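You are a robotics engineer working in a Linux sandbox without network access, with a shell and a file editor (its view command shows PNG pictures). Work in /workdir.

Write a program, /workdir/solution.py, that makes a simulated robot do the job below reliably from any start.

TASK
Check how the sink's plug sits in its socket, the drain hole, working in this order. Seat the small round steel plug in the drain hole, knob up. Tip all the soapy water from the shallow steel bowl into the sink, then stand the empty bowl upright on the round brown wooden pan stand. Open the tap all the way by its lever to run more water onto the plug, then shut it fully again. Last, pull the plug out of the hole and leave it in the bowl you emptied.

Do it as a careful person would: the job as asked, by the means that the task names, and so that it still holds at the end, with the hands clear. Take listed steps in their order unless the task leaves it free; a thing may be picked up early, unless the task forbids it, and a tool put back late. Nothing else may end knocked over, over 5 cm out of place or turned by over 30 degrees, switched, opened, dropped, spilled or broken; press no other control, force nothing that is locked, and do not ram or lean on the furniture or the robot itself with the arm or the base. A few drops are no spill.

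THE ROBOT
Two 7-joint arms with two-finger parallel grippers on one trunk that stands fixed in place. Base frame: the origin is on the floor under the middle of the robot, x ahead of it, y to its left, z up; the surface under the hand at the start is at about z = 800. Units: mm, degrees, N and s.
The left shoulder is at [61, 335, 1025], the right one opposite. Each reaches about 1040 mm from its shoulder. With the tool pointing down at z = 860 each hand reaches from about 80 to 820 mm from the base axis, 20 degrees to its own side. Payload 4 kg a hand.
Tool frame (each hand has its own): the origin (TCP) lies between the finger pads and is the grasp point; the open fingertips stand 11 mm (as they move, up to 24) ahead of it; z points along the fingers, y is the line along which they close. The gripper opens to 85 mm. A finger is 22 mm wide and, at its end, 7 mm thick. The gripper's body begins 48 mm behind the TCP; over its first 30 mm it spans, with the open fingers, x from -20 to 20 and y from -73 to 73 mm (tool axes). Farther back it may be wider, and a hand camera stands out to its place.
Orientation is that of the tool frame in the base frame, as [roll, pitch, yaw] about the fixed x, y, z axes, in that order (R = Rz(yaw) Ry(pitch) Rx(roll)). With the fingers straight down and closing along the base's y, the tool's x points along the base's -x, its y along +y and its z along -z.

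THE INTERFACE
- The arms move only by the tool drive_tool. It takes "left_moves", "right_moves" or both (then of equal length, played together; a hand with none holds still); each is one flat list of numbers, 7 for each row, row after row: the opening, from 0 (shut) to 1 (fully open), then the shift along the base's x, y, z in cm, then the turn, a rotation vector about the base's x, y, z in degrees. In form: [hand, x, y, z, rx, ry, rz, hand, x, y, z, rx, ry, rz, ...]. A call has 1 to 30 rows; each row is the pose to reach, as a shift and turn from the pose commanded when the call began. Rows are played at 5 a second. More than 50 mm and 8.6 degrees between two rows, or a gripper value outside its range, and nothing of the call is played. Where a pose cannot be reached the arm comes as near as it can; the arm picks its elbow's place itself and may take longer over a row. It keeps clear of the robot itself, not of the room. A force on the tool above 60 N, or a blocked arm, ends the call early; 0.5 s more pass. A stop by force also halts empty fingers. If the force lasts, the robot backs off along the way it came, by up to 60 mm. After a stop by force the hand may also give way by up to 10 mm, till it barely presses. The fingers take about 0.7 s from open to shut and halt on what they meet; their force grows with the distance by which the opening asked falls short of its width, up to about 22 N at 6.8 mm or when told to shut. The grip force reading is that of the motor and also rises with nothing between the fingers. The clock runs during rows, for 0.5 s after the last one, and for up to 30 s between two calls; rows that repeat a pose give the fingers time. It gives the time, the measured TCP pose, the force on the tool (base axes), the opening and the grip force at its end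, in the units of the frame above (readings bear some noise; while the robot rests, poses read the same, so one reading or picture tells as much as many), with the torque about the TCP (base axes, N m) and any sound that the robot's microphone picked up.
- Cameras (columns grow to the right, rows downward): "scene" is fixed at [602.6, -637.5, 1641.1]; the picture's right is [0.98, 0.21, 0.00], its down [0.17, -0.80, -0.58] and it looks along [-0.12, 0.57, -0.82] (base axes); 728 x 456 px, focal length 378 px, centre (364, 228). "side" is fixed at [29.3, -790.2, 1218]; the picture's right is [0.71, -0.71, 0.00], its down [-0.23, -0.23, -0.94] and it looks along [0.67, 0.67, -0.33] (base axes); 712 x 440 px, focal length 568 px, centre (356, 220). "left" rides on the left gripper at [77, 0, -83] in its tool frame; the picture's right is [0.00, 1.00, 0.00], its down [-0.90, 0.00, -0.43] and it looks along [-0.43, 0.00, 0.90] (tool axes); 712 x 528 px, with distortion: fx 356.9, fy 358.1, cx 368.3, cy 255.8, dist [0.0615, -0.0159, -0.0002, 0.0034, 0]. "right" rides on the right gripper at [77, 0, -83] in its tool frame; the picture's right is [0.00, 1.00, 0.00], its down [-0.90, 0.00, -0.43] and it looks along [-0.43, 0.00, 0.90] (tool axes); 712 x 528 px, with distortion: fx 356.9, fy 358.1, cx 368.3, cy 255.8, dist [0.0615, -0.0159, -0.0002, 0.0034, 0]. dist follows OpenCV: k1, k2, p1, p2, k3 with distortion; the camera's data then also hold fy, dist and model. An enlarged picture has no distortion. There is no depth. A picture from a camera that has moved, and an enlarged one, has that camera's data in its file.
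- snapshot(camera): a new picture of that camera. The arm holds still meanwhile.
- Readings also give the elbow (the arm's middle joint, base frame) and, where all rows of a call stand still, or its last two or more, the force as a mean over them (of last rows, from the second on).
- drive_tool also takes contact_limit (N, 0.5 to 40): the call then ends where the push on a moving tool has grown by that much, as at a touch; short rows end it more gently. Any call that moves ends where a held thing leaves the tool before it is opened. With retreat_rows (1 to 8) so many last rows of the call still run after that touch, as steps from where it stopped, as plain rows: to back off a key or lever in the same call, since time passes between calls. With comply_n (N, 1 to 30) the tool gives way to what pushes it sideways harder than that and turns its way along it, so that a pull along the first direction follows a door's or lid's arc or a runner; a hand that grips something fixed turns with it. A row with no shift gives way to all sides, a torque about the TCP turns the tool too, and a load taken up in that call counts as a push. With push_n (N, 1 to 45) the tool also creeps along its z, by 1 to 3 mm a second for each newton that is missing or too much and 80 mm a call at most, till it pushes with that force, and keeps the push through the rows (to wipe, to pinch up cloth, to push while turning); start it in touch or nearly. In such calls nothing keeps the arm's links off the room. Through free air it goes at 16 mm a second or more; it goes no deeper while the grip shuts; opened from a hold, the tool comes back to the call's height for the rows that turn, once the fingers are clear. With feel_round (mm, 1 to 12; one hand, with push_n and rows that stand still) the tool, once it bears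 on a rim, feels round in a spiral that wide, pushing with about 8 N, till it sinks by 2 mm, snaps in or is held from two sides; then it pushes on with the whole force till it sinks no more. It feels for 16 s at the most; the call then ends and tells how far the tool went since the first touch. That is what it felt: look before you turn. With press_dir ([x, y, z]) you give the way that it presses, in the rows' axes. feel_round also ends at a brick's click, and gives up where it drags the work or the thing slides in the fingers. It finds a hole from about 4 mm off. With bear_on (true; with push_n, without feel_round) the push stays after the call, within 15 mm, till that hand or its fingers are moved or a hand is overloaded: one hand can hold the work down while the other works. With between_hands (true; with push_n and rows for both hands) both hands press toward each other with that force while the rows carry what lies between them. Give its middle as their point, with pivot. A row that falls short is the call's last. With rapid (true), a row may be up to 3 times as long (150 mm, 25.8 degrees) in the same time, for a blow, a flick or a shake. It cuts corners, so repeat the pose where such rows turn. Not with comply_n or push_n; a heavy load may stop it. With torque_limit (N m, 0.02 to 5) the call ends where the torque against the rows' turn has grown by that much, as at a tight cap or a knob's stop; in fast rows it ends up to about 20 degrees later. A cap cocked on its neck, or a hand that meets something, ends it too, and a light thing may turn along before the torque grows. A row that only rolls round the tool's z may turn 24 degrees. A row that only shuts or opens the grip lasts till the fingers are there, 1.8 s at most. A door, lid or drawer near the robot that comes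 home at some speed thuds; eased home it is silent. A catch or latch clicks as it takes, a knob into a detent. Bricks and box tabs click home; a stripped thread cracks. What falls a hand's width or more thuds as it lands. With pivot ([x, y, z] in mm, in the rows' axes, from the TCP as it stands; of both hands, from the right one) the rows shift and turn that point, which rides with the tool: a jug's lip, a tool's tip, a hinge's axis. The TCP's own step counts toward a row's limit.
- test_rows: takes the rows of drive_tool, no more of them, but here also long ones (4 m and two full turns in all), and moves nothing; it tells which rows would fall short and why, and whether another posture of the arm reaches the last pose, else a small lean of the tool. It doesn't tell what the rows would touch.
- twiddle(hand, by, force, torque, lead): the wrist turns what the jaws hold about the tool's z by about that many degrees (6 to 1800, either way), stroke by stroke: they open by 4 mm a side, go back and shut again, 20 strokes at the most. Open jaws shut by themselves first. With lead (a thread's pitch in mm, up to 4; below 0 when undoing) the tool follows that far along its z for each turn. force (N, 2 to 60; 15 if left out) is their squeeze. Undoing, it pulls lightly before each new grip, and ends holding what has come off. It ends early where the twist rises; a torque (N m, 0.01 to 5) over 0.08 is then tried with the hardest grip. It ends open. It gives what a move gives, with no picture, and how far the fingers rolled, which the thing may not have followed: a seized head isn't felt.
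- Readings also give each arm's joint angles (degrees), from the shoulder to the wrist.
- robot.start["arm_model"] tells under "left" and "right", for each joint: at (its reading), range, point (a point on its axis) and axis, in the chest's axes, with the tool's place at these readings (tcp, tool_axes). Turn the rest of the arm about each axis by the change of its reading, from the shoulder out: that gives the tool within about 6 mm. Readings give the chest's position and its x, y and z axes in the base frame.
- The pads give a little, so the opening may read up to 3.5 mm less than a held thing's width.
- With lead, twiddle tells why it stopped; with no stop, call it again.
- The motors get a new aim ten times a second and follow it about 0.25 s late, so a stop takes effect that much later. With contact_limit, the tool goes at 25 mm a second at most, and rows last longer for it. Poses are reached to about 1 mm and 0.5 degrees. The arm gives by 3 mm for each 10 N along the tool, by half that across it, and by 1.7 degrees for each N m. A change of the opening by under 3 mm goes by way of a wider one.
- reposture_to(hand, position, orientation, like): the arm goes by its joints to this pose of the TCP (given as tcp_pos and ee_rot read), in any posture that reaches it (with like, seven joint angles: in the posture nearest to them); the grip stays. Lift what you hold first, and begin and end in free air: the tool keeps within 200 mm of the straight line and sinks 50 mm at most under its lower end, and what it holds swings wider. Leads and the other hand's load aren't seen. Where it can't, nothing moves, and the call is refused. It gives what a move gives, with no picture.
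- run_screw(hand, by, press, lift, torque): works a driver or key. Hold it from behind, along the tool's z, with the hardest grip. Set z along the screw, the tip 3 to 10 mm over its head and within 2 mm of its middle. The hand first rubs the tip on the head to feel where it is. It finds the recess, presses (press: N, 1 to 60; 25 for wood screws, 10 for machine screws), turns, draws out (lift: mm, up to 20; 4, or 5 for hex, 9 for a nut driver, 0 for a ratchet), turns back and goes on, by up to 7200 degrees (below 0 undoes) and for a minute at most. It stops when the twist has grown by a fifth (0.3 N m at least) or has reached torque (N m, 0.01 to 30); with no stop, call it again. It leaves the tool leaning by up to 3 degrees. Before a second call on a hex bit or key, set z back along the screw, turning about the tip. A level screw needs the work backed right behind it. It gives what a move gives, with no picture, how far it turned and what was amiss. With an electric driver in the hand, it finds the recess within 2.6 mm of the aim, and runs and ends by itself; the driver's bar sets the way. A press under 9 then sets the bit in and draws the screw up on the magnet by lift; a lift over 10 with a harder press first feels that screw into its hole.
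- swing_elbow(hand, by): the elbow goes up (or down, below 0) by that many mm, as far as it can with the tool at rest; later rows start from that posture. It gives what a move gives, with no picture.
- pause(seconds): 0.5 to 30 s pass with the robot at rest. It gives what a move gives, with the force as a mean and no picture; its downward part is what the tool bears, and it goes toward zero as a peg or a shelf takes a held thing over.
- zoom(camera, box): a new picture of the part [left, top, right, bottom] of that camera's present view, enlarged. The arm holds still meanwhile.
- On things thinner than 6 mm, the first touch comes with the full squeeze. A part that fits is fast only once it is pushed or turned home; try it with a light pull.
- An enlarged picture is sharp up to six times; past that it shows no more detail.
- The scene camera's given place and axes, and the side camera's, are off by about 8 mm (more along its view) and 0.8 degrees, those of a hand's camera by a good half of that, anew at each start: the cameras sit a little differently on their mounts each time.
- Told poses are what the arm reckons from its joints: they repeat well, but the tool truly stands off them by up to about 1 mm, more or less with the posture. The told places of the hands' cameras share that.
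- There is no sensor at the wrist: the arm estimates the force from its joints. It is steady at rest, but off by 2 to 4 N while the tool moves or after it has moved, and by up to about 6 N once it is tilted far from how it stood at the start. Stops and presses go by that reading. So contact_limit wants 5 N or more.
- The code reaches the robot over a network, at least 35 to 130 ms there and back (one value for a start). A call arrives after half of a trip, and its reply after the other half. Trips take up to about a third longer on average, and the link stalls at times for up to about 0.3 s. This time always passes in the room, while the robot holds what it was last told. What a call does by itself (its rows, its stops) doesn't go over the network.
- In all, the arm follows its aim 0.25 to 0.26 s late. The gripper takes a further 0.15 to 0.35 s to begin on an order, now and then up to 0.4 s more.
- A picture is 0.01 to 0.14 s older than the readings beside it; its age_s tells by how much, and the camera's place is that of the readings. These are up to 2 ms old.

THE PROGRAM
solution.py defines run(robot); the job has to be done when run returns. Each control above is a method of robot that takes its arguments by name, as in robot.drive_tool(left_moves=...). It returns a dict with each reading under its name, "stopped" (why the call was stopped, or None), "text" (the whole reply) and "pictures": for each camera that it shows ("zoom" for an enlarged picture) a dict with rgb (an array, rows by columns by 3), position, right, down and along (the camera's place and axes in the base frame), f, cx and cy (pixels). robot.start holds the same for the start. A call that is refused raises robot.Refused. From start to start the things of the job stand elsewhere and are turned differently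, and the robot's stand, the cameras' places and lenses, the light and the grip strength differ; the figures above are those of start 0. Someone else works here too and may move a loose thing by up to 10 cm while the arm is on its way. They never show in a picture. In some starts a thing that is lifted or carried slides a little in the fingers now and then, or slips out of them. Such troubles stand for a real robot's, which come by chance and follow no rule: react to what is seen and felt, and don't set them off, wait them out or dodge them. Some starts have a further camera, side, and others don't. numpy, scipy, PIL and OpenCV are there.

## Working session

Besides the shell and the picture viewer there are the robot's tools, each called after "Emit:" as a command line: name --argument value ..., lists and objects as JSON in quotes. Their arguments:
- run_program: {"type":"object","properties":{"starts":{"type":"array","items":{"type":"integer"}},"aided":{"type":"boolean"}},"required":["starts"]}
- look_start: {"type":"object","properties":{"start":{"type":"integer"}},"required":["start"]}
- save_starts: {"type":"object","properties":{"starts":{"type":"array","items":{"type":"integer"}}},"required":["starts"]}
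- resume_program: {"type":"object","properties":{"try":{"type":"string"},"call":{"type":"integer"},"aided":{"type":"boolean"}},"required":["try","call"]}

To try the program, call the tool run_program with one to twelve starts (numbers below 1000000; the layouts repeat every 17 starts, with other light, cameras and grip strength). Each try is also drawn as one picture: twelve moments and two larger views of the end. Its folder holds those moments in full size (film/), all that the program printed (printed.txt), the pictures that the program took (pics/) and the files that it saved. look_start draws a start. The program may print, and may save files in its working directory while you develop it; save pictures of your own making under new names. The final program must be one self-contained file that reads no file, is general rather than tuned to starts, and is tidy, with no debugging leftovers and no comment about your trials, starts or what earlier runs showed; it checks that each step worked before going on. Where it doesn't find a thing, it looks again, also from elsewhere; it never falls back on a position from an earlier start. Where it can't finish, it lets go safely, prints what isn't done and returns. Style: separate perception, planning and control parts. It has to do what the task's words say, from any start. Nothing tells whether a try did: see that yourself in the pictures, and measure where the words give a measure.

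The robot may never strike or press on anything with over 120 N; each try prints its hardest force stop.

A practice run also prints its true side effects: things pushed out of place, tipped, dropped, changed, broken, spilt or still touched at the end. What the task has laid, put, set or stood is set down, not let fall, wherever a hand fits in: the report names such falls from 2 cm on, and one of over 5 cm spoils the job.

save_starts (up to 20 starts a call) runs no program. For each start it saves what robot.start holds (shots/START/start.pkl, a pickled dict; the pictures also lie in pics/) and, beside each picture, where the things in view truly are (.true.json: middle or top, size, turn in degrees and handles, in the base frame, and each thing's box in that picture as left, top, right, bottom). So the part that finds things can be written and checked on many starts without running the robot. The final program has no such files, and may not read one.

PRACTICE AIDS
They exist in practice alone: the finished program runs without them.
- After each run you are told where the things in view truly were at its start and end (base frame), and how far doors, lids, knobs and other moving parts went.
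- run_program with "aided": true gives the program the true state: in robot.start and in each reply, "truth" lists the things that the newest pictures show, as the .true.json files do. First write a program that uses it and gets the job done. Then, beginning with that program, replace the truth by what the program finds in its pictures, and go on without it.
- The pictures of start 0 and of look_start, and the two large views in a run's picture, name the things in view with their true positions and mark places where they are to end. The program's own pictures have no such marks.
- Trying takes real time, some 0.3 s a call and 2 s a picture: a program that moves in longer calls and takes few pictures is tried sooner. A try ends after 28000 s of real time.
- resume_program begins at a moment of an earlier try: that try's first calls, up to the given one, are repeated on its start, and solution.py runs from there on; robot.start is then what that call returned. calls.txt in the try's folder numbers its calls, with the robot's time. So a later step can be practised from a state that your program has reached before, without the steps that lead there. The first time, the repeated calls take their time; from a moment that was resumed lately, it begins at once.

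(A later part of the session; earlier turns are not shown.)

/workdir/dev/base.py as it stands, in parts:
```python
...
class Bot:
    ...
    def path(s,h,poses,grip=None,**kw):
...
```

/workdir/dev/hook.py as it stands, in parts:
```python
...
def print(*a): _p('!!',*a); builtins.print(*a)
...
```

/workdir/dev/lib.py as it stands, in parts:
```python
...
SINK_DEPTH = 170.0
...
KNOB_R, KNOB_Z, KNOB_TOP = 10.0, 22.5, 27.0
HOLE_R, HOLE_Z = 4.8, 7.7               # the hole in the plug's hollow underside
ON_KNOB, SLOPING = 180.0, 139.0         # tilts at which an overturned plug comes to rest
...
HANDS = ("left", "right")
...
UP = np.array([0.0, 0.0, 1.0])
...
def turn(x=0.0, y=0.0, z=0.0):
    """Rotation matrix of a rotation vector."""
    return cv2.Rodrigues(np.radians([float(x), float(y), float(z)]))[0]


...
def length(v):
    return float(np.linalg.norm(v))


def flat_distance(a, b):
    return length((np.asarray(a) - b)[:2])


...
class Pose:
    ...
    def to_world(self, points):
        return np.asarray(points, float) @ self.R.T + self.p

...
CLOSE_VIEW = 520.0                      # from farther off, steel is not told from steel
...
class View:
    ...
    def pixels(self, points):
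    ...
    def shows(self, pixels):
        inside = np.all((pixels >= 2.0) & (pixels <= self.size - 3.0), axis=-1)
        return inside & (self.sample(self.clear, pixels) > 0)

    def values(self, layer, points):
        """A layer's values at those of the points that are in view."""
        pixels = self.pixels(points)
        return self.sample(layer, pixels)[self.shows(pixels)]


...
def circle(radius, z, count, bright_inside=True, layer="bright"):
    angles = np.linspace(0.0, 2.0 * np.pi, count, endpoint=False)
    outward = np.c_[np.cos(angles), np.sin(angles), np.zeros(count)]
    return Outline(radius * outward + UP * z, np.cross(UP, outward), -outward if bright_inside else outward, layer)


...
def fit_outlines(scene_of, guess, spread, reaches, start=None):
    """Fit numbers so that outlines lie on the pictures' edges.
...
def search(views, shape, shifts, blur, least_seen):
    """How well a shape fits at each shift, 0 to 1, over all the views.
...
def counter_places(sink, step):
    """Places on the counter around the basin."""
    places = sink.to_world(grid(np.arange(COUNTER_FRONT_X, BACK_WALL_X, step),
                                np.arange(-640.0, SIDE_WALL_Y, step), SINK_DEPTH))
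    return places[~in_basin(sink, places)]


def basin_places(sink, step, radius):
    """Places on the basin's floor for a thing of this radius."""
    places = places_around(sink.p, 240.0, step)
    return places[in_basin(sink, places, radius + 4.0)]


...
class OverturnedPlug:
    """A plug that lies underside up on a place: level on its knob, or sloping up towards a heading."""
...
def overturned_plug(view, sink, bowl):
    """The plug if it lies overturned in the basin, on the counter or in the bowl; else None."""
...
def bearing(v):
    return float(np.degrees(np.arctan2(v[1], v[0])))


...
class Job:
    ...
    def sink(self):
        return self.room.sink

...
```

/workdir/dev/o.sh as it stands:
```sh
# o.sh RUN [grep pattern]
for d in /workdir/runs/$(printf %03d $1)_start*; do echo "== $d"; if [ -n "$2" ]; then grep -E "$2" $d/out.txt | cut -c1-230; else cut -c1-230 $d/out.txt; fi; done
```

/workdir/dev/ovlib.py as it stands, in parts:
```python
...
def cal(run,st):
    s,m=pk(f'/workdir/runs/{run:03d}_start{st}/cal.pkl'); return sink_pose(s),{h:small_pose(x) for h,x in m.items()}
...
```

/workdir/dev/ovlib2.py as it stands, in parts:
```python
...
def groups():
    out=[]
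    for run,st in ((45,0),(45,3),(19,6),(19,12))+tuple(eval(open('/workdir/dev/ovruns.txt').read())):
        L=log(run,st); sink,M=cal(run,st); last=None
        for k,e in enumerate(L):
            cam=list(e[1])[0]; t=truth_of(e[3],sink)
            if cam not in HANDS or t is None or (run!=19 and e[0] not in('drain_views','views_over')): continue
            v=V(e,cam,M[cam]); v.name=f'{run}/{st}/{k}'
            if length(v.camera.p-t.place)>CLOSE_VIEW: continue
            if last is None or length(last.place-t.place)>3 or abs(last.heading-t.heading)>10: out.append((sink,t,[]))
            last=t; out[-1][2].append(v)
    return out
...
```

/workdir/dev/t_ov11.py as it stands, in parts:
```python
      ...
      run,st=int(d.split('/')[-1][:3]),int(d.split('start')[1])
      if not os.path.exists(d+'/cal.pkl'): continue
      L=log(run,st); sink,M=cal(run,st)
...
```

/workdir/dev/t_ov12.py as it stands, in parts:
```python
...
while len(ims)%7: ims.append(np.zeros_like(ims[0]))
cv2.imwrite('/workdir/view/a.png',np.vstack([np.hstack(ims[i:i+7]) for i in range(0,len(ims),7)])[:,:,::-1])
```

Emit:
resume_program --try "045_start3" --call 84 --aided true

```text
start 3: the program ran to its end; ended at 608 s after 226 calls; force stops 0; side effects: sink sink drain1 plug tipped; sink sink drain1 plug was dropped, not set down; picture: runs/050_start3/film.png
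truly, at the start (base frame, mm): plug middle [461.0, 455.0, 813.0], turned 117.0 degrees; kitchen sink plug hole top [723.0, 0.0, 630.0], turned -90.0 degrees; steel bowl of soapy water middle [486.0, -415.0, 829.0], turned 95.0 degrees; sink bowl middle [694.0, 0.0, 642.0], turned -90.0 degrees; wooden pan stand middle [704.0, -412.0, 807.0], turned -126.0 degrees; tap lever middle [928.0, -60.0, 872.0], turned to 0.0 degrees (shut 0.0, open 40.0); tap spout middle [850.0, 0.0, 1072.0], turned to 0.0 degrees (shut 0.0, open 60.0)
truly, at the end (base frame, mm): plug middle [789.0, 162.0, 647.0], turned -57.0 degrees; kitchen sink plug hole top [723.0, 0.0, 630.0], turned -90.0 degrees; steel bowl of soapy water middle [486.0, -415.0, 829.0], turned 95.0 degrees; sink bowl middle [694.0, 0.0, 642.0], turned -90.0 degrees; wooden pan stand middle [704.0, -412.0, 807.0], turned -126.0 degrees; tap lever middle [928.0, -60.0, 872.0], turned to 0.0 degrees (shut 0.0, open 40.0); washing-up liquid middle [825.0, 390.0, 912.0], turned -90.0 degrees; tap spout middle [850.0, 0.0, 1072.0], turned to 0.0 degrees (shut 0.0, open 60.0)
truly, parts that move: tap lever turns from 0 (shut) to 40 (open) degrees: 0 at the start, 0 to 0 on the way, 0 at the end; tap spout turns from 0 (shut) to 60 (open) degrees: 0 at the start, 0 to 0 on the way, 0 at the end; left sink cupboard door turns from 0 (shut) to 94 (open) degrees: 0 at the start, 0 to 0 on the way, 0 at the end; right sink cupboard door turns from 0 (shut) to 94 (open) degrees: 0 at the start, 0 to 0 on the way, 0 at the end
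['arm_model', 'chest axes', 'chest position', 'clock', 'left_ee_rot', 'left_elbow', 'left_finger_force', 'left_grip_width', 'left_joint angles', 'left_mean force', 'left_moment', 'left_tcp_pos', 'left_wrist_force', 'pictures', 'right_ee_rot', 'right_elbow', 'right_finger_force', 'right_grip_width', 'right_joint angles', 'right_mean force', 'right_moment', 'right_tcp_pos', 'right_wrist_force', 'stopped', 'taken', 'text', 'truth']
the fingers met something on their way to the plug
view the arm has no safe way there
the plug slipped out of the fingers
view the arm has no safe way there
```

```bash
cd /workdir; sh dev/o.sh 49 'TRUTH|!!|TAKE' | cut -c1-160;  sh dev/o.sh 50 'TRUTH|!!|TAKE' | cut -c1-160
cat > dev/ovset.py <<'EOF'
from ovlib2 import *
import os
def truth2(T,sink):
    t=T.get('plug')
    if not t: return None
    c=np.array(t['centre'],float); z=sink.p[2]+(0 if c[2]<700 else SINK_DEPTH)
    if t['tilt']<20: return np.r_[c[:2],c[2]-13]
    if t['tilt']<100: return None
    d=np.array(t['handles'][0])-c
    if t['tilt']>170: return OverturnedPlug(np.r_[c[:2],z],0.,ON_KNOB)
    return OverturnedPlug(np.r_[c[:2]-8.8*d[:2]/length(d[:2]),z],bearing(d),SLOPING)
def entries(runs):
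    for d in sorted(sum((glob.glob(f'/workdir/runs/{g:03d}_start*') for g in runs),[])):
        run,st=int(d.split('/')[-1][:3]),int(d.split('start')[1])
        if not os.path.exists(d+'/cal.pkl'): continue
        L=log(run,st); sink,M=cal(run,st)
        for k,e in enumerate(L):
            cam=list(e[1])[0]
            if cam not in HANDS or e[0] in('start','survey'): continue
            v=V(e,cam,M[cam]); v.name=f'{run}/{st}/{k}'; v.sink=sink
            v.plug=truth2({t['name']:t for t in []}|e[3],sink)
            yield v
def crop(v,c,txt,outs=()):
    u=v.pixels(np.array(c,float)); r=int(50*v.focal[0]/length(v.camera.p-c))
    im=cv2.getRectSubPix(v.rgb,(2*r,2*r),(float(u[0]),float(u[1]))); im=cv2.resize(im,(200,200),interpolation=cv2.INTER_CUBIC)
    im=np.clip(im*(150/np.percentile(im,90)),0,255).astype(np.uint8); cv2.putText(im,txt,(2,12),0,.4,(255,255,0),1)
    for o in outs:
        for q in (v.pixels(o.points)-u)*100/r+100: cv2.circle(im,(int(q[0]),int(q[1])),1,(255,0,0),-1)
    return im
def save(ims,path='/workdir/view/a.png',n=7):
    ims=list(ims)
    while len(ims)%n: ims.append(np.zeros_like(ims[0]))
    cv2.imwrite(path,np.vstack([np.hstack(ims[i:i+n]) for i in range(0,len(ims),n)])[:,:,::-1])
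EOF
cat > dev/t_ov13.py <<'EOF'
from ovset import *
ims=[crop(v,v.plug.place+UP*20,f'{v.name} d{length(v.camera.p-v.plug.place):.0f} t{v.plug.tilt:.0f}') for v in entries((48,49,50)) if isinstance(v.plug,OverturnedPlug) and length(v.camera.p-v.plug.place)<260]
print(len(ims)); save(ims[:42])
EOF
cd dev; python t_ov13.py
```

```text
== /workdir/runs/049_start8
[444] TRUTH [-34.9 -10.1  16.3] tilt 139 az 135
[502] TAKE plug 72.0 left 65.5 [ 0.4 -0.1  0.9]
[521] TRUTH [-39.9  89.9  16.3] tilt 139 az 51
[584] TAKE plug 72.0 right 65.5 [0.2 0.5 0.9]
[603] TRUTH [-65.9  -9.1  12.3] tilt 180 az 0
[663] TAKE plug 72.0 left 66.3 [-0.4  0.4  0.9]
[678] TRUTH [-81.9  76.9  16.3] tilt 139 az 59
[734] TAKE plug 72.0 right 66.8 [ 0.3  0.2 -0.1]
[738] !! STOP  stopped in row 18 (right hand): the held thing left the tool; the commanded pose is now the measured one [581.8, -0.8, 681.7] [-3.2, -1.8, 0.1] 5
[739] !! the plug slipped out of the fingers
[745] TRUTH [-73.9  10.9  12.3] tilt 180 az 0
[791] TAKE plug 72.0 left 66.3 [0.6 0.6 0.9]
[816] TRUTH [-139.9  350.9  182.3] tilt 180 az 0
[868] TAKE plug 72.0 left 67.6 [0.5 0.3 0.5]
[883] TRUTH [-81.9 333.9 186.3] tilt 140 az 99
[917] TRUTH [-81.9 333.9 186.3] tilt 140 az 99
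== /workdir/runs/050_start3
[209] TRUTH [-33.3  90.8  14.6] tilt 139 az -72
[262] TAKE plug 72.0 left 65.6 [ 0.6 -0.8  0.6]
[279] TRUTH [-50.3  78.8  14.6] tilt 139 az -121
[338] TAKE plug 72.0 left 66.7 [ 0.1 -0.7  0.8]
[363] TRUTH [-67.3  -8.2  10.6] tilt 180 az 0
[414] TAKE plug 72.0 right 85.3 [ 1.  -0.3  4.5]
[414] !! the fingers met something on their way to the plug
[420] TRUTH [-121.3   20.8   14.6] tilt 140 az 149
[443] !! view the arm has no safe way there
[457] TAKE plug 72.0 left 67.2 [-0.3  0.1  0.4]
[479] TRUTH [-55.3  97.8  14.6] tilt 138 az 22
[543] TAKE plug 72.0 left 66.4 [-0.   0.8  0.8]
[546] !! STOP  stopped in row 13 (left hand): the held thing left the tool; the commanded pose is now the measured one [634.4, 110.3, 851.6] [0.8, -1.2, 2.2] 54
[548] !! the plug slipped out of the fingers
[560] TRUTH [ 64.7 161.8  14.6] tilt 139 az 149
[560] !! view the arm has no safe way there
[583] TRUTH [ 64.7 161.8  14.6] tilt 139 az 149
34
```

View /workdir/view/a.png

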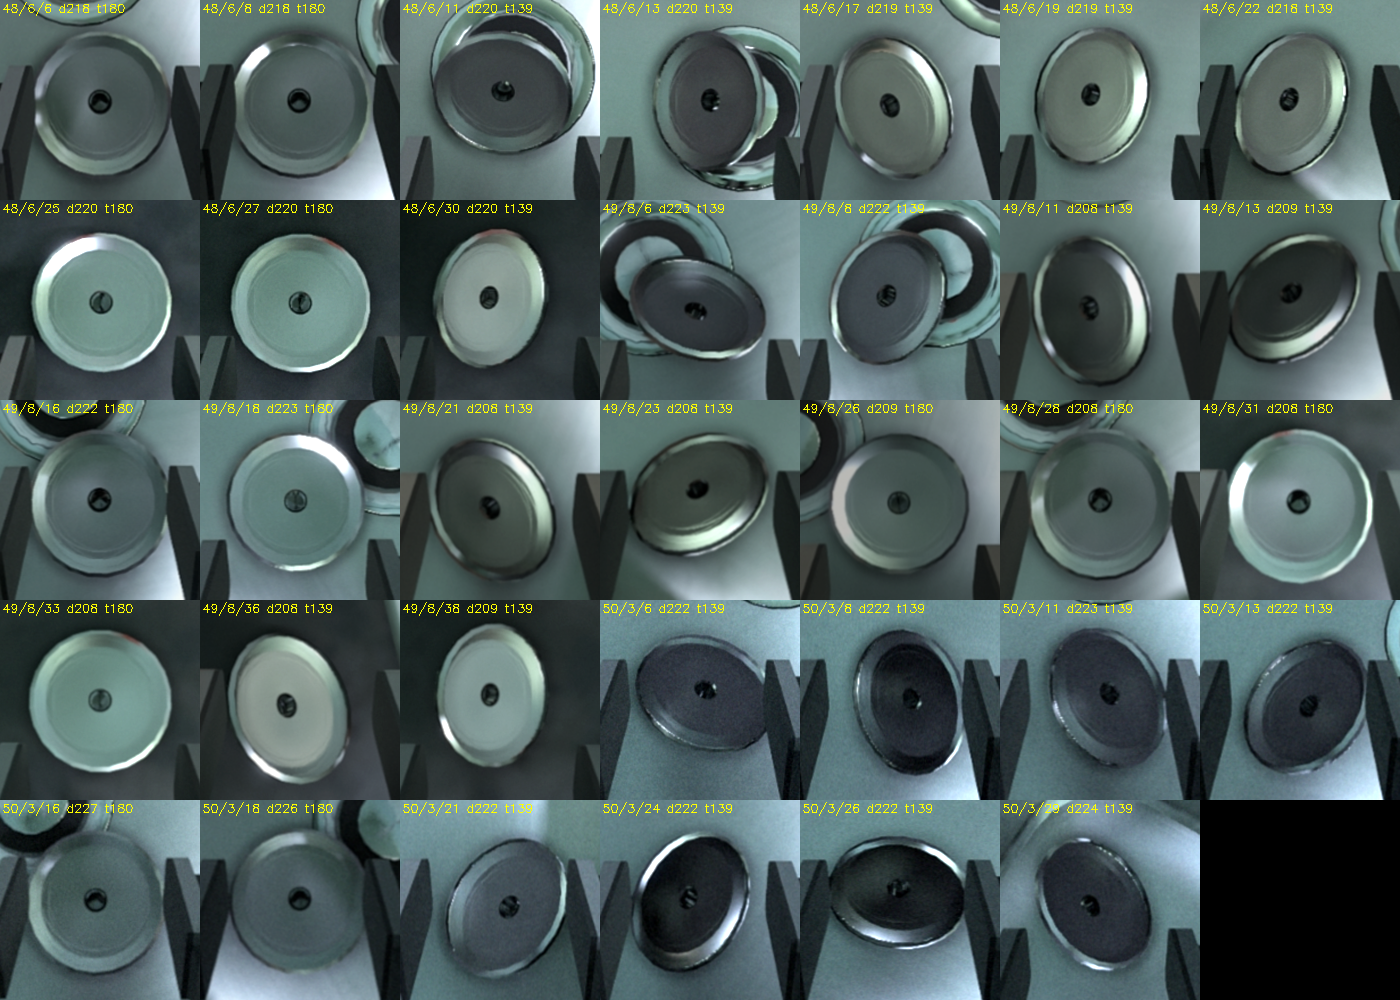

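```bash
cd /workdir/dev; nproc; cat > t_ov14.py <<'EOF'
from ovset import *
import lib,time
from multiprocessing import Pool
def feats(view,plug):
    pose=Pose(plug.place+UP*KNOB_TOP,turn(z=plug.heading)@turn(y=plug.tilt))
    ring=pose.to_world(np.vstack([circle(r,HOLE_Z,32).points for r in (8.5,10,11.5,13,15,17)]))
    L=view.values(np.linalg.norm(view.lines,axis=2),ring)
    b=view.values(view.bright,ring)
    votes=[search([view],[o],np.zeros((1,3)),1.4,0.6)[0] for o in plug.shape]
    return (*votes,L.mean() if len(L)>20 else 1,b.std() if len(b)>20 else 1)
C=[]
_f=lib.fit_underside
def fu(view,*a):
    r=_f(view,*a); C.append((r[0],r[1],*feats(view,r[0]))); return r
lib.fit_underside=fu
def one(run):
    out=[]
    for v in entries([run]):
        if run<45 and v.tag not in('take_plug','seat_plug','stow_plug','drain_views','rest_view'): continue
        if run<45 and v.tag=='rest_view' and int(v.name.split('/')[2])>6: continue
        C.clear(); lib.overturned_plug(v,v.sink,None)
        p=v.plug; place=None if p is None else p.place if isinstance(p,OverturnedPlug) else p
        out.append((v.name,v.tag,p,None if p is None else length(v.camera.p-place),None if p is None else bool(v.shows(v.pixels((place+UP*20)[None]))[0]),list(C)))
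    return out
if __name__=='__main__':
    with Pool(2) as P: R=sum(P.map(one,[45,46,48,49,50,40,23],1),[])
    pickle.dump(R,open('/tmp/ovfeat.pkl','wb')); print(len(R))
EOF
time python t_ov14.py
```

```text
2
286
real	7m57.035s
user	12m52.567s
sys	0m1.403s
```

```bash
cd /workdir/dev; cat > t_ov15.py <<'EOF'
from ovset import *
R=pk('/tmp/ovfeat.pkl')
pos=[];neg=[]
for name,tag,p,d,vis,C in R:
    if isinstance(p,OverturnedPlug) and vis and d<CLOSE_VIEW:
        good=[c for c in C if flat_distance(c[0].place,p.place)<10]
        b=max(C,key=lambda c:c[1])
        if good:
            g=max(good,key=lambda c:c[1]); pos.append((d,f'{name:9s} d{d:.0f} t{p.tilt:.0f}/{g[0].tilt:.0f} e{flat_distance(g[0].place,p.place):.1f} h{(g[0].heading-p.heading+180)%360-180:4.0f} F{g[1]:.2f} rim{g[2]:.2f} hole{g[3]:.2f} L{g[4]:.2f} sd{g[5]:.3f}'+(' NOTBEST' if b is not g else '')))
        else: pos.append((d,f'{name:9s} d{d:.0f} MISS best {b[1]:.2f}'))
    elif not isinstance(p,OverturnedPlug):
        for b in sorted(C,key=lambda c:-c[1])[:1]:
            if b[1]>.52: neg.append((b[1],f'{name:9s} {tag} d{d or 0:.0f} F{b[1]:.2f} rim{b[2]:.2f} hole{b[3]:.2f} L{b[4]:.2f} sd{b[5]:.3f} t{b[0].tilt:.0f}'))
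for _,l in sorted(pos): print(l)
print()
for _,l in sorted(neg,reverse=True)[:45]: print(l)
EOF
python t_ov15.py
```

```text
49/8/11   d208 t139/139 e1.7 h  -1 F0.74 rim0.62 hole0.73 L0.18 sd0.162
49/8/21   d208 t139/139 e0.9 h   6 F0.75 rim0.61 hole0.82 L0.14 sd0.140
49/8/23   d208 t139/139 e0.2 h  -9 F0.76 rim0.68 hole0.89 L0.10 sd0.056
49/8/36   d208 t139/139 e2.5 h   7 F0.74 rim0.66 hole0.71 L0.05 sd0.027
49/8/28   d208 t180/180 e1.1 h   6 F0.66 rim0.72 hole0.56 L0.11 sd0.053
49/8/33   d208 t180/180 e0.9 h   0 F0.76 rim0.85 hole0.73 L0.04 sd0.065
49/8/31   d208 t180/180 e1.5 h  -0 F0.82 rim0.84 hole0.87 L0.09 sd0.059
49/8/38   d209 t139/139 e1.5 h   6 F0.76 rim0.71 hole0.68 L0.04 sd0.017
49/8/26   d209 t180/180 e0.6 h -12 F0.77 rim0.77 hole0.74 L0.05 sd0.076
49/8/13   d209 t139/139 e0.4 h   3 F0.74 rim0.64 hole0.81 L0.13 sd0.100
48/6/6    d218 t180/139 e3.3 h 113 F0.68 rim0.55 hole0.84 L0.26 sd0.121
48/6/22   d218 t139/139 e1.9 h  -9 F0.73 rim0.63 hole0.86 L0.07 sd0.037
48/6/8    d218 t180/180 e1.0 h  12 F0.77 rim0.77 hole0.85 L0.08 sd0.061
48/6/17   d219 t139/139 e1.8 h -11 F0.70 rim0.60 hole0.84 L0.05 sd0.040
48/6/19   d219 t139/139 e0.8 h  -1 F0.74 rim0.71 hole0.74 L0.08 sd0.063
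48/6/30   d220 t139/139 e1.8 h  -2 F0.72 rim0.74 hole0.53 L0.07 sd0.022
48/6/13   d220 MISS best 0.32
48/6/25   d220 t180/180 e1.4 h  -0 F0.84 rim0.86 hole0.77 L0.05 sd0.026
48/6/27   d220 t180/180 e1.4 h   0 F0.85 rim0.86 hole0.78 L0.06 sd0.065
48/6/11   d220 MISS best 0.25
49/8/16   d222 t180/180 e0.9 h -13 F0.63 rim0.57 hole0.61 L0.14 sd0.080
50/3/26   d222 t139/139 e8.2 h 180 F0.46 rim0.35 hole0.45 L0.78 sd0.530
50/3/8    d222 t139/139 e0.5 h   3 F0.77 rim0.66 hole0.79 L0.60 sd0.152
50/3/6    d222 t139/139 e0.9 h   4 F0.72 rim0.64 hole0.78 L0.34 sd0.042
50/3/21   d222 t139/139 e1.0 h   1 F0.67 rim0.61 hole0.66 L0.28 sd0.040
50/3/24   d222 MISS best 0.46
50/3/13   d222 t139/139 e1.0 h  -5 F0.74 rim0.58 hole0.81 L0.40 sd0.061
49/8/8    d222 t139/139 e1.9 h  -5 F0.74 rim0.66 hole0.71 L0.10 sd0.022
49/8/6    d223 t139/139 e0.5 h  -6 F0.68 rim0.58 hole0.67 L0.12 sd0.026
49/8/18   d223 t180/180 e1.9 h  14 F0.67 rim0.69 hole0.62 L0.06 sd0.045
50/3/11   d223 t139/139 e1.4 h   0 F0.68 rim0.63 hole0.60 L0.40 sd0.050 NOTBEST
50/3/29   d224 t139/139 e9.4 h-168 F0.69 rim0.59 hole0.81 L0.46 sd0.049
50/3/18   d226 t180/180 e0.3 h  12 F0.81 rim0.70 hole0.87 L0.23 sd0.062
50/3/16   d227 t180/180 e2.1 h  -2 F0.70 rim0.58 hole0.80 L0.20 sd0.056
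49/8/30   d283 t180/180 e1.7 h   0 F0.89 rim0.87 hole0.81 L0.08 sd0.063
45/0/14   d293 t139/139 e1.1 h  11 F0.67 rim0.66 hole0.60 L0.38 sd0.098
45/0/10   d296 MISS best 0.24
48/6/26   d303 t180/180 e2.3 h   0 F0.87 rim0.86 hole0.79 L0.05 sd0.033
45/3/15   d303 t139/139 e2.1 h  -6 F0.80 rim0.72 hole0.73 L0.29 sd0.067
48/6/29   d303 t139/139 e1.8 h  -4 F0.86 rim0.78 hole0.81 L0.09 sd0.026
45/3/9    d303 t139/139 e0.9 h   1 F0.76 rim0.65 hole0.85 L0.40 sd0.066
45/3/17   d303 t139/139 e0.7 h  -2 F0.75 rim0.61 hole0.78 L0.35 sd0.075
45/3/19   d304 MISS best 0.36
45/3/23   d308 t139/139 e2.0 h  12 F0.73 rim0.56 hole0.82 L0.30 sd0.031
45/3/13   d308 t139/139 e1.4 h   6 F0.71 rim0.53 hole0.82 L0.31 sd0.056
45/3/25   d308 t139/139 e0.8 h   5 F0.77 rim0.59 hole0.83 L0.24 sd0.052
45/0/12   d318 t139/139 e1.8 h  10 F0.69 rim0.70 hole0.62 L0.27 sd0.087
45/0/11   d318 t139/139 e1.7 h  23 F0.70 rim0.64 hole0.73 L0.29 sd0.173
45/3/10   d324 t139/139 e1.5 h   1 F0.65 rim0.75 hole0.55 L0.58 sd0.072
45/3/20   d324 t139/139 e2.3 h -25 F0.76 rim0.68 hole0.75 L0.40 sd0.160
45/3/11   d324 t139/139 e1.4 h   2 F0.65 rim0.47 hole0.81 L0.83 sd0.295
45/3/21   d325 t139/139 e3.1 h  17 F0.61 rim0.61 hole0.47 L0.49 sd0.060
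49/8/12   d342 t139/139 e1.0 h  -4 F0.75 rim0.60 hole0.68 L0.33 sd0.119
49/8/10   d342 t139/139 e3.5 h -15 F0.75 rim0.61 hole0.82 L0.33 sd0.143
49/8/22   d343 t139/139 e0.8 h -11 F0.75 rim0.64 hole0.84 L0.27 sd0.075
49/8/35   d343 t139/139 e2.4 h   9 F0.83 rim0.71 hole0.80 L0.15 sd0.061
49/8/27   d343 t180/180 e0.7 h -16 F0.75 rim0.69 hole0.69 L0.23 sd0.137
49/8/20   d343 t139/139 e2.2 h   4 F0.75 rim0.59 hole0.78 L0.31 sd0.118
49/8/37   d350 t139/139 e1.4 h   3 F0.85 rim0.76 hole0.81 L0.14 sd0.038
49/8/25   d350 t180/180 e1.8 h  -8 F0.87 rim0.82 hole0.80 L0.15 sd0.084
48/6/16   d352 t139/139 e0.9 h  -1 F0.80 rim0.63 hole0.84 L0.14 sd0.035
48/6/21   d353 t139/139 e2.1 h  -6 F0.80 rim0.65 hole0.86 L0.16 sd0.042
48/6/7    d353 t180/180 e0.3 h  18 F0.77 rim0.74 hole0.67 L0.20 sd0.112
48/6/5    d354 t180/180 e0.8 h  18 F0.77 rim0.74 hole0.69 L0.24 sd0.140
49/8/15   d356 t180/139 e2.7 h -43 F0.70 rim0.68 hole0.64 L0.29 sd0.129
50/3/10   d356 t139/139 e1.3 h   1 F0.78 rim0.63 hole0.80 L0.48 sd0.065
50/3/5    d357 t139/139 e0.6 h  -1 F0.74 rim0.68 hole0.71 L0.39 sd0.068
50/3/23   d357 t139/139 e3.2 h -15 F0.61 rim0.57 hole0.60 L0.54 sd0.125
50/3/12   d357 MISS best 0.39
50/3/7    d357 t139/139 e0.8 h   3 F0.72 rim0.62 hole0.70 L0.48 sd0.111
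50/3/25   d357 MISS best 0.38
50/3/20   d357 t139/139 e1.6 h   0 F0.77 rim0.63 hole0.75 L0.35 sd0.052
45/3/18   d359 t139/139 e1.0 h  -7 F0.50 rim0.62 hole0.08 L0.64 sd0.109
45/0/13   d360 t139/139 e2.7 h  -3 F0.69 rim0.56 hole0.80 L0.44 sd0.144
45/3/14   d360 t139/139 e2.1 h  -4 F0.76 rim0.72 hole0.72 L0.33 sd0.122
50/3/15   d361 t180/180 e3.2 h -16 F0.74 rim0.61 hole0.69 L0.21 sd0.080
50/3/17   d361 t180/180 e1.5 h -17 F0.69 rim0.55 hole0.66 L0.24 sd0.090
48/6/10   d361 MISS best 0.37
45/3/16   d361 t139/139 e0.5 h   2 F0.69 rim0.56 hole0.81 L0.43 sd0.062
48/6/24   d361 t180/180 e2.5 h   0 F0.88 rim0.87 hole0.77 L0.09 sd0.046
48/6/18   d362 t139/139 e1.1 h  15 F0.80 rim0.66 hole0.84 L0.22 sd0.084
48/6/12   d362 MISS best 0.37
49/8/5    d364 t139/139 e0.2 h  -6 F0.59 rim0.44 hole0.54 L0.31 sd0.038
49/8/17   d364 t180/180 e2.3 h -10 F0.79 rim0.71 hole0.73 L0.08 sd0.008
49/8/7    d365 t139/139 e4.5 h  15 F0.55 rim0.42 hole0.54 L0.36 sd0.073
45/0/9    d365 t139/139 e1.7 h  -4 F0.65 rim0.63 hole0.49 L0.36 sd0.110
45/3/8    d365 t139/139 e0.9 h   0 F0.77 rim0.54 hole0.85 L0.47 sd0.078
45/3/24   d365 t139/139 e1.8 h -11 F0.80 rim0.69 hole0.80 L0.26 sd0.067
45/3/22   d366 t139/139 e1.6 h  -8 F0.71 rim0.58 hole0.77 L0.34 sd0.085
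45/3/12   d367 t139/139 e0.9 h   4 F0.67 rim0.62 hole0.60 L0.36 sd0.092
50/3/28   d367 t139/139 e0.7 h   7 F0.72 rim0.52 hole0.81 L0.63 sd0.110
49/8/39   d429 t139/139 e2.4 h  11 F0.83 rim0.74 hole0.77 L0.21 sd0.055
49/8/32   d429 t180/180 e1.1 h  -0 F0.87 rim0.86 hole0.75 L0.14 sd0.039
49/8/34   d438 t180/180 e1.5 h   0 F0.88 rim0.85 hole0.80 L0.16 sd0.049
48/6/28   d449 t180/180 e2.0 h   0 F0.89 rim0.86 hole0.81 L0.15 sd0.046
48/6/31   d458 t139/139 e1.1 h  -2 F0.90 rim0.80 hole0.90 L0.17 sd0.050

46/8/7    rest_view d485 F0.74 rim0.85 hole0.51 L0.70 sd0.205 t180
46/8/13   rest_view d483 F0.73 rim0.84 hole0.48 L0.70 sd0.208 t180
46/8/9    rest_view d484 F0.73 rim0.84 hole0.46 L0.69 sd0.199 t180
46/8/11   rest_view d485 F0.72 rim0.84 hole0.45 L0.70 sd0.207 t180
23/69/5   rest_view d500 F0.71 rim0.82 hole0.45 L0.59 sd0.141 t180
40/99/5   rest_view d508 F0.70 rim0.85 hole0.43 L0.61 sd0.153 t180
46/1/5    rest_view d504 F0.69 rim0.84 hole0.37 L0.58 sd0.131 t180
45/3/5    rest_view d513 F0.69 rim0.80 hole0.43 L0.55 sd0.136 t180
40/133/5  rest_view d515 F0.68 rim0.84 hole0.36 L0.61 sd0.152 t180
23/63/6   take_plug d224 F0.68 rim0.57 hole0.84 L0.65 sd0.230 t139
23/70/28  stow_plug d296 F0.67 rim0.60 hole0.72 L0.74 sd0.183 t139
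23/70/26  take_plug d229 F0.67 rim0.64 hole0.70 L0.67 sd0.569 t139
40/128/6  take_plug d222 F0.67 rim0.59 hole0.80 L0.64 sd0.254 t139
23/65/5   rest_view d514 F0.66 rim0.82 hole0.32 L0.60 sd0.166 t180
40/127/5  rest_view d519 F0.66 rim0.77 hole0.37 L0.63 sd0.155 t180
23/71/5   rest_view d506 F0.65 rim0.79 hole0.34 L0.55 sd0.135 t180
40/93/5   rest_view d518 F0.64 rim0.78 hole0.31 L0.64 sd0.161 t180
40/93/6   take_plug d225 F0.64 rim0.63 hole0.65 L0.62 sd0.177 t139
23/60/6   take_plug d221 F0.63 rim0.55 hole0.81 L0.64 sd0.290 t139
46/8/12   take_plug d210 F0.63 rim0.64 hole0.78 L0.62 sd0.399 t139
23/67/23  stow_plug d291 F0.63 rim0.57 hole0.64 L0.74 sd0.245 t139
23/61/7   seat_plug d219 F0.63 rim0.65 hole0.50 L0.67 sd0.222 t139
23/62/8   seat_plug d225 F0.63 rim0.67 hole0.56 L0.67 sd0.245 t139
40/133/6  take_plug d226 F0.62 rim0.59 hole0.68 L0.63 sd0.195 t139
23/69/23  stow_plug d291 F0.62 rim0.52 hole0.61 L0.74 sd0.223 t139
23/60/27  stow_plug d295 F0.61 rim0.52 hole0.64 L0.79 sd0.250 t139
40/93/8   seat_plug d225 F0.61 rim0.75 hole0.39 L0.64 sd0.218 t139
40/93/7   seat_plug d225 F0.61 rim0.67 hole0.48 L0.59 sd0.260 t180
45/0/8    seat_plug d222 F0.61 rim0.74 hole0.50 L0.63 sd0.241 t139
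40/133/7  seat_plug d226 F0.60 rim0.75 hole0.44 L0.65 sd0.215 t139
46/8/10   take_plug d209 F0.60 rim0.64 hole0.70 L0.57 sd0.405 t139
46/8/8    take_plug d211 F0.60 rim0.58 hole0.69 L0.62 sd0.384 t139
40/127/18 take_plug d222 F0.59 rim0.34 hole0.80 L0.65 sd0.182 t180
45/3/7    seat_plug d226 F0.59 rim0.60 hole0.52 L0.61 sd0.216 t139
46/8/14   take_plug d211 F0.59 rim0.61 hole0.69 L0.63 sd0.390 t139
46/4/10   seat_plug d216 F0.58 rim0.58 hole0.46 L0.58 sd0.204 t139
46/8/5    rest_view d506 F0.57 rim0.70 hole0.41 L0.62 sd0.152 t180
23/71/7   seat_plug d218 F0.55 rim0.61 hole0.46 L0.60 sd0.201 t139
23/68/24  stow_plug d161 F0.54 rim0.31 hole0.75 L0.83 sd0.432 t139
40/128/22 stow_plug d152 F0.53 rim0.30 hole0.69 L0.84 sd0.505 t139
46/6/6    take_plug d222 F0.53 rim0.57 hole0.54 L0.64 sd0.192 t139
40/127/39 stow_plug d288 F0.52 rim0.19 hole0.73 L0.66 sd0.416 t180
```

```bash
cd /workdir/dev; cat > t_ov16.py <<'EOF'
from ovset import *
import lib,time
from multiprocessing import Pool
FLAT=np.vstack([circle(r,HOLE_Z,32).points for r in (8.5,10,11.5,13,15,17)])
def pose_of(p): return Pose(p.place+UP*KNOB_TOP,turn(z=p.heading)@turn(y=p.tilt))
def fit(view,g):
    plug_of=lambda n:OverturnedPlug(np.r_[n[:2],g.place[2]],n[2],g.tilt)
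    n,sup=fit_outlines(lambda n:[(view,o) for o in plug_of(n).shape],[*g.place[:2],g.heading],[3.,3.,20.],(4.,2.5,1.5))
    p=plug_of(n); on,seen=np.sum(sup,axis=0)
    votes=[search([view],[o],np.zeros((1,3)),1.4,.6)[0] for o in p.shape]
    b=view.values(view.bright,pose_of(p).to_world(FLAT))
    return p,on/max(seen,40),*votes,b.std() if len(b)>60 else 1.
def cands(view,sink):
    places=np.vstack([basin_places(sink,3.5,20.),counter_places(sink,3.5)])
    places=places[np.linalg.norm(places-view.camera.p,axis=1)<CLOSE_VIEW]
    places=places[view.shows(view.pixels(places[:,None]+UP*KNOB_TOP))[:,0]]
    out=[]
    if len(places)==0: return out
    for h,t in [(0.,ON_KNOB)]+[(h,SLOPING) for h in np.arange(0,360,24.)]:
        S=OverturnedPlug(np.zeros(3),h,t).shape
        r=search([view],S[:1],places,3.5,.7); o=search([view],S[1:],places,3.,.7)
        for tag,w in (('r.3',.3),('r1',1.)):
            k=np.argmax(r+w*o); 
            if tag=='r1' and k==k0: out.append((tag,*out[-1][1:])); continue
            k0=k; out.append((tag,*fit(view,OverturnedPlug(places[k],h,t))))
    return out
OLD={r[0]:r for r in pk('/tmp/ovfeat.pkl')}
def one(run):
    out=[]
    for v in entries([run]):
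        r=OLD.get(v.name)
        if r is None: continue
        if isinstance(v.plug,OverturnedPlug):
            if not r[4] or r[3]>CLOSE_VIEW: continue
        elif max(c[1] for c in r[5])<.45: continue
        t=time.time(); C=cands(v,v.sink); out.append((*r[:5],C,time.time()-t))
    return out
if __name__=='__main__':
    with Pool(2) as P: R=sum(P.map(one,[45,49,48,50,46,40,23],1),[])
    pickle.dump(R,open('/tmp/ovfeat2.pkl','wb')); print(len(R),np.mean([r[-1] for r in R]))
EOF
time python t_ov16.py
```

```text
multiprocessing.pool.RemoteTraceback: 
"""
Traceback (most recent call last):
  File "/workdir/dev/t_ov16.py", line 36, in one
    t=time.time(); C=cands(v,v.sink); out.append((*r[:5],C,time.time()-t))
                     ~~~~~^^^^^^^^^^
  File "/workdir/dev/t_ov16.py", line 16, in cands
    places=places[view.shows(view.pixels(places[:,None]+UP*KNOB_TOP))[:,0]]
                  ~~~~~~~~~~^^^^^^^^^^^^^^^^^^^^^^^^^^^^^^^^^^^^^^^^^
  File "/workdir/dev/lib.py", line 200, in shows
    return inside & (self.sample(self.clear, pixels) > 0)
                     ~~~~~~~~~~~^^^^^^^^^^^^^^^^^^^^
  File "/workdir/dev/lib.py", line 196, in sample
    return cv2.remap(layer, table, None, cv2.INTER_LINEAR).reshape(pixels.shape[:-1])
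           ~~~~~~~~~^^^^^^^^^^^^^^^^^^^^^^^^^^^^^^^^^^^^^^
cv2.error: OpenCV(4.12.0) /io/opencv/modules/imgproc/src/imgwarp.cpp:1713: error: (-215:Assertion failed) dst.cols < SHRT_MAX && dst.rows < SHRT_MAX && src.cols < SHRT_MAX && src.rows < SHRT_MAX in function 'remap'

"""

The above exception was the direct cause of the following exception:

Traceback (most recent call last):
  File "/workdir/dev/t_ov16.py", line 39, in <module>
    with Pool(2) as P: R=sum(P.map(one,[45,49,48,50,46,40,23],1),[])
                             ~~~~~^^^^^^^^^^^^^^^^^^^^^^^^^^^^^^
cv2.error: OpenCV(4.12.0) /io/opencv/modules/imgproc/src/imgwarp.cpp:1713: error: (-215:Assertion failed) dst.cols < SHRT_MAX && dst.rows < SHRT_MAX && src.cols < SHRT_MAX && src.rows < SHRT_MAX in function 'remap'


real	0m17.504s
user	0m24.796s
sys	0m1.125s
```

```bash
cd /workdir/dev; sed -i 's|    places=places\[view.shows(view.pixels(places\[:,None\]+UP\*KNOB_TOP))\[:,0\]\]|    u=view.pixels(places+UP*KNOB_TOP); places=places[np.all((u>0)\&(u<view.size),axis=1)]|' t_ov16.py; time python t_ov16.py
```

```text
174 3.541983663350686
real	5m54.578s
user	9m15.731s
sys	0m20.916s
```

```bash
cd /workdir/dev; cat > t_ov17.py <<'EOF'
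from ovset import *
R=pk('/tmp/ovfeat2.pkl')
def ev(tag,score,verbose=False):
    pos=[];neg=[]
    for name,vt,p,d,vis,C,_ in R:
        C=[c for c in C if tag is None or c[0]==tag]
        if not C: continue
        b=max(C,key=score); s=score(b); g=b[1]
        if isinstance(p,OverturnedPlug):
            dh=(g.heading-p.heading+180)%360-180 if p.tilt<170 else 0
            ok=flat_distance(g.place,p.place)<6 and g.tilt==p.tilt and abs(dh)<30
            pos.append((d,s,ok,flat_distance(g.place,p.place)<15,f'{name:9s} d{d:.0f} S{s:.2f} t{p.tilt:.0f}/{g.tilt:.0f} e{flat_distance(g.place,p.place):.1f} h{dh:4.0f} '+str(np.round(b[2:],2)*100)))
        else: neg.append((d or 999,s,f'{name} {vt} d{d or 0:.0f} S{s:.2f} '+str(np.round(b[2:],2)*100)))
    nn=max(s for d,s,_ in neg if d<260); nf=sorted((s for d,s,_ in neg if d>=260),reverse=True)[:3]
    ns=sorted(s for d,s,ok,*_ in pos if d<260 and ok)
    print(tag,'near ok',sum(ok for d,s,ok,*_ in pos if d<260),'/',sum(d<260 for d,*_ in pos),'lowest',np.round(ns[:4],2)*100,'neg near',round(nn,2),'| far placed',sum(pl and s>nn+.04 for d,s,ok,pl,_ in pos if d>=260),'/',sum(d>=260 for d,*_ in pos),np.round(nf,2)*100)
    if verbose:
        for d,s,ok,pl,l in sorted(pos):
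            if not ok or s<nn+.1: print('  ',l)
        for d,s,l in sorted(neg,key=lambda n:-n[1])[:14]: print('   neg',l)
for tag in ('r.3','r1',None):
    for w in (0,1,1.5,2): print(w,end=' '); ev(tag,lambda c:(c[2]+c[3]+c[4])/3-w*c[5])
    for w in (1,1.5): print('norim',w,end=' '); ev(tag,lambda c:(c[2]+c[3]+.5*c[4])/2.5-w*c[5])
ev('r.3',lambda c:(c[2]+c[3]+c[4])/3-1.*c[5],True)
EOF
python t_ov17.py
```

```text
0 r.3 near ok 30 / 34 lowest [57. 62. 65. 65.] neg near 0.69 | far placed 41 / 62 [74. 73. 73.]
1 r.3 near ok 34 / 34 lowest [28. 35. 51. 54.] neg near 0.48 | far placed 55 / 62 [57. 56. 55.]
1.5 r.3 near ok 34 / 34 lowest [19. 24. 49. 49.] neg near 0.38 | far placed 55 / 62 [50. 49. 48.]
2 r.3 near ok 34 / 34 lowest [ 9. 13. 41. 46.] neg near 0.28 | far placed 56 / 62 [43. 43. 41.]
norim 1 r.3 near ok 33 / 34 lowest [35. 39. 55. 55.] neg near 0.47 | far placed 55 / 62 [62. 62. 61.]
norim 1.5 r.3 near ok 34 / 34 lowest [25. 28. 47. 47.] neg near 0.37 | far placed 56 / 62 [56. 55. 54.]
0 r1 near ok 29 / 34 lowest [62. 64. 65. 68.] neg near 0.69 | far placed 40 / 62 [74. 73. 73.]
1 r1 near ok 33 / 34 lowest [48. 51. 52. 54.] neg near 0.48 | far placed 56 / 62 [57. 56. 55.]
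1.5 r1 near ok 33 / 34 lowest [40. 45. 48. 49.] neg near 0.38 | far placed 58 / 62 [50. 49. 48.]
2 r1 near ok 33 / 34 lowest [32. 38. 39. 46.] neg near 0.28 | far placed 59 / 62 [43. 43. 41.]
norim 1 r1 near ok 31 / 34 lowest [52. 53. 54. 55.] neg near 0.47 | far placed 57 / 62 [62. 62. 61.]
norim 1.5 r1 near ok 32 / 34 lowest [45. 45. 46. 47.] neg near 0.37 | far placed 60 / 62 [56. 55. 54.]
0 None near ok 29 / 34 lowest [62. 64. 68. 68.] neg near 0.69 | far placed 42 / 62 [74. 73. 73.]
1 None near ok 33 / 34 lowest [48. 51. 54. 54.] neg near 0.48 | far placed 57 / 62 [57. 56. 55.]
1.5 None near ok 33 / 34 lowest [40. 49. 49. 50.] neg near 0.38 | far placed 57 / 62 [50. 49. 48.]
2 None near ok 33 / 34 lowest [32. 41. 46. 46.] neg near 0.28 | far placed 58 / 62 [43. 43. 41.]
norim 1 None near ok 31 / 34 lowest [53. 55. 55. 56.] neg near 0.47 | far placed 57 / 62 [62. 62. 61.]
norim 1.5 None near ok 32 / 34 lowest [45. 47. 47. 52.] neg near 0.37 | far placed 59 / 62 [56. 55. 54.]
r.3 near ok 34 / 34 lowest [28. 35. 51. 54.] neg near 0.48 | far placed 55 / 62 [57. 56. 55.]
   49/8/11   d208 S0.57 t139/139 e2.7 h -14 [76. 62. 82. 16.]
   48/6/6    d218 S0.56 t180/180 e1.7 h   0 [39. 68. 88.  9.]
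   48/6/8    d218 S0.54 t180/180 e2.0 h   0 [59. 80. 41.  6.]
   49/8/16   d222 S0.54 t180/180 e1.0 h   0 [71. 61. 54.  8.]
   50/3/26   d222 S0.35 t139/139 e2.1 h  13 [80. 56. 36. 22.]
   50/3/24   d222 S0.28 t139/139 e3.9 h -13 [61. 66. 15. 19.]
   50/3/16   d227 S0.51 t180/180 e2.3 h   0 [66. 66. 40.  6.]
   45/3/19   d304 S0.28 t139/139 e61.3 h -61 [62. 79.  1. 19.]
   45/0/11   d318 S0.55 t139/139 e6.5 h -91 [75. 65. 77. 17.]
   45/3/11   d324 S0.31 t139/139 e102.0 h-118 [45. 50. 18.  7.]
   49/8/15   d356 S0.58 t180/139 e2.9 h   0 [78. 72. 61. 12.]
   50/3/23   d357 S0.50 t139/139 e3.3 h -15 [70. 57. 61. 13.]
   50/3/12   d357 S0.52 t139/139 e0.6 h   3 [88. 64. 52. 15.]
   50/3/25   d357 S0.46 t139/139 e6.5 h -56 [62. 57. 55. 13.]
   45/3/18   d359 S0.23 t139/139 e64.5 h-172 [45. 52. 23. 17.]
   45/0/13   d360 S0.55 t139/139 e3.1 h  -7 [73. 54. 80. 14.]
   49/8/7    d365 S0.53 t139/139 e5.1 h -12 [70. 63. 51.  9.]
   45/0/9    d365 S0.57 t139/139 e2.4 h   3 [90. 74. 39. 11.]
   45/3/22   d366 S0.42 t139/139 e86.2 h 111 [61. 62. 54. 17.]
   45/3/12   d367 S0.42 t139/139 e87.3 h 107 [58. 62. 52. 16.]
   neg 23/69/5 rest_view d500 S0.57 [86. 82. 45. 14.]
   neg 46/1/5 rest_view d504 S0.56 [86. 84. 37. 13.]
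   neg 45/3/5 rest_view d513 S0.55 [85. 80. 42. 14.]
   neg 40/99/5 rest_view d508 S0.55 [84. 85. 42. 15.]
   neg 46/8/7 rest_view d485 S0.54 [88. 85. 51. 20.]
   neg 23/71/5 rest_view d506 S0.53 [85. 79. 35. 14.]
   neg 46/8/9 rest_view d484 S0.53 [88. 84. 46. 20.]
   neg 46/8/13 rest_view d483 S0.53 [88. 84. 48. 21.]
   neg 40/133/5 rest_view d515 S0.52 [83. 83. 36. 15.]
   neg 46/8/5 rest_view d506 S0.51 [84. 82. 35. 16.]
   neg 46/8/11 rest_view d485 S0.51 [86. 84. 45. 21.]
   neg 23/65/5 rest_view d514 S0.50 [84. 82. 34. 17.]
   neg 40/127/5 rest_view d519 S0.50 [84. 75. 36. 15.]
   neg 23/70/28 stow_plug d296 S0.50 [73. 62. 69. 18.]
```

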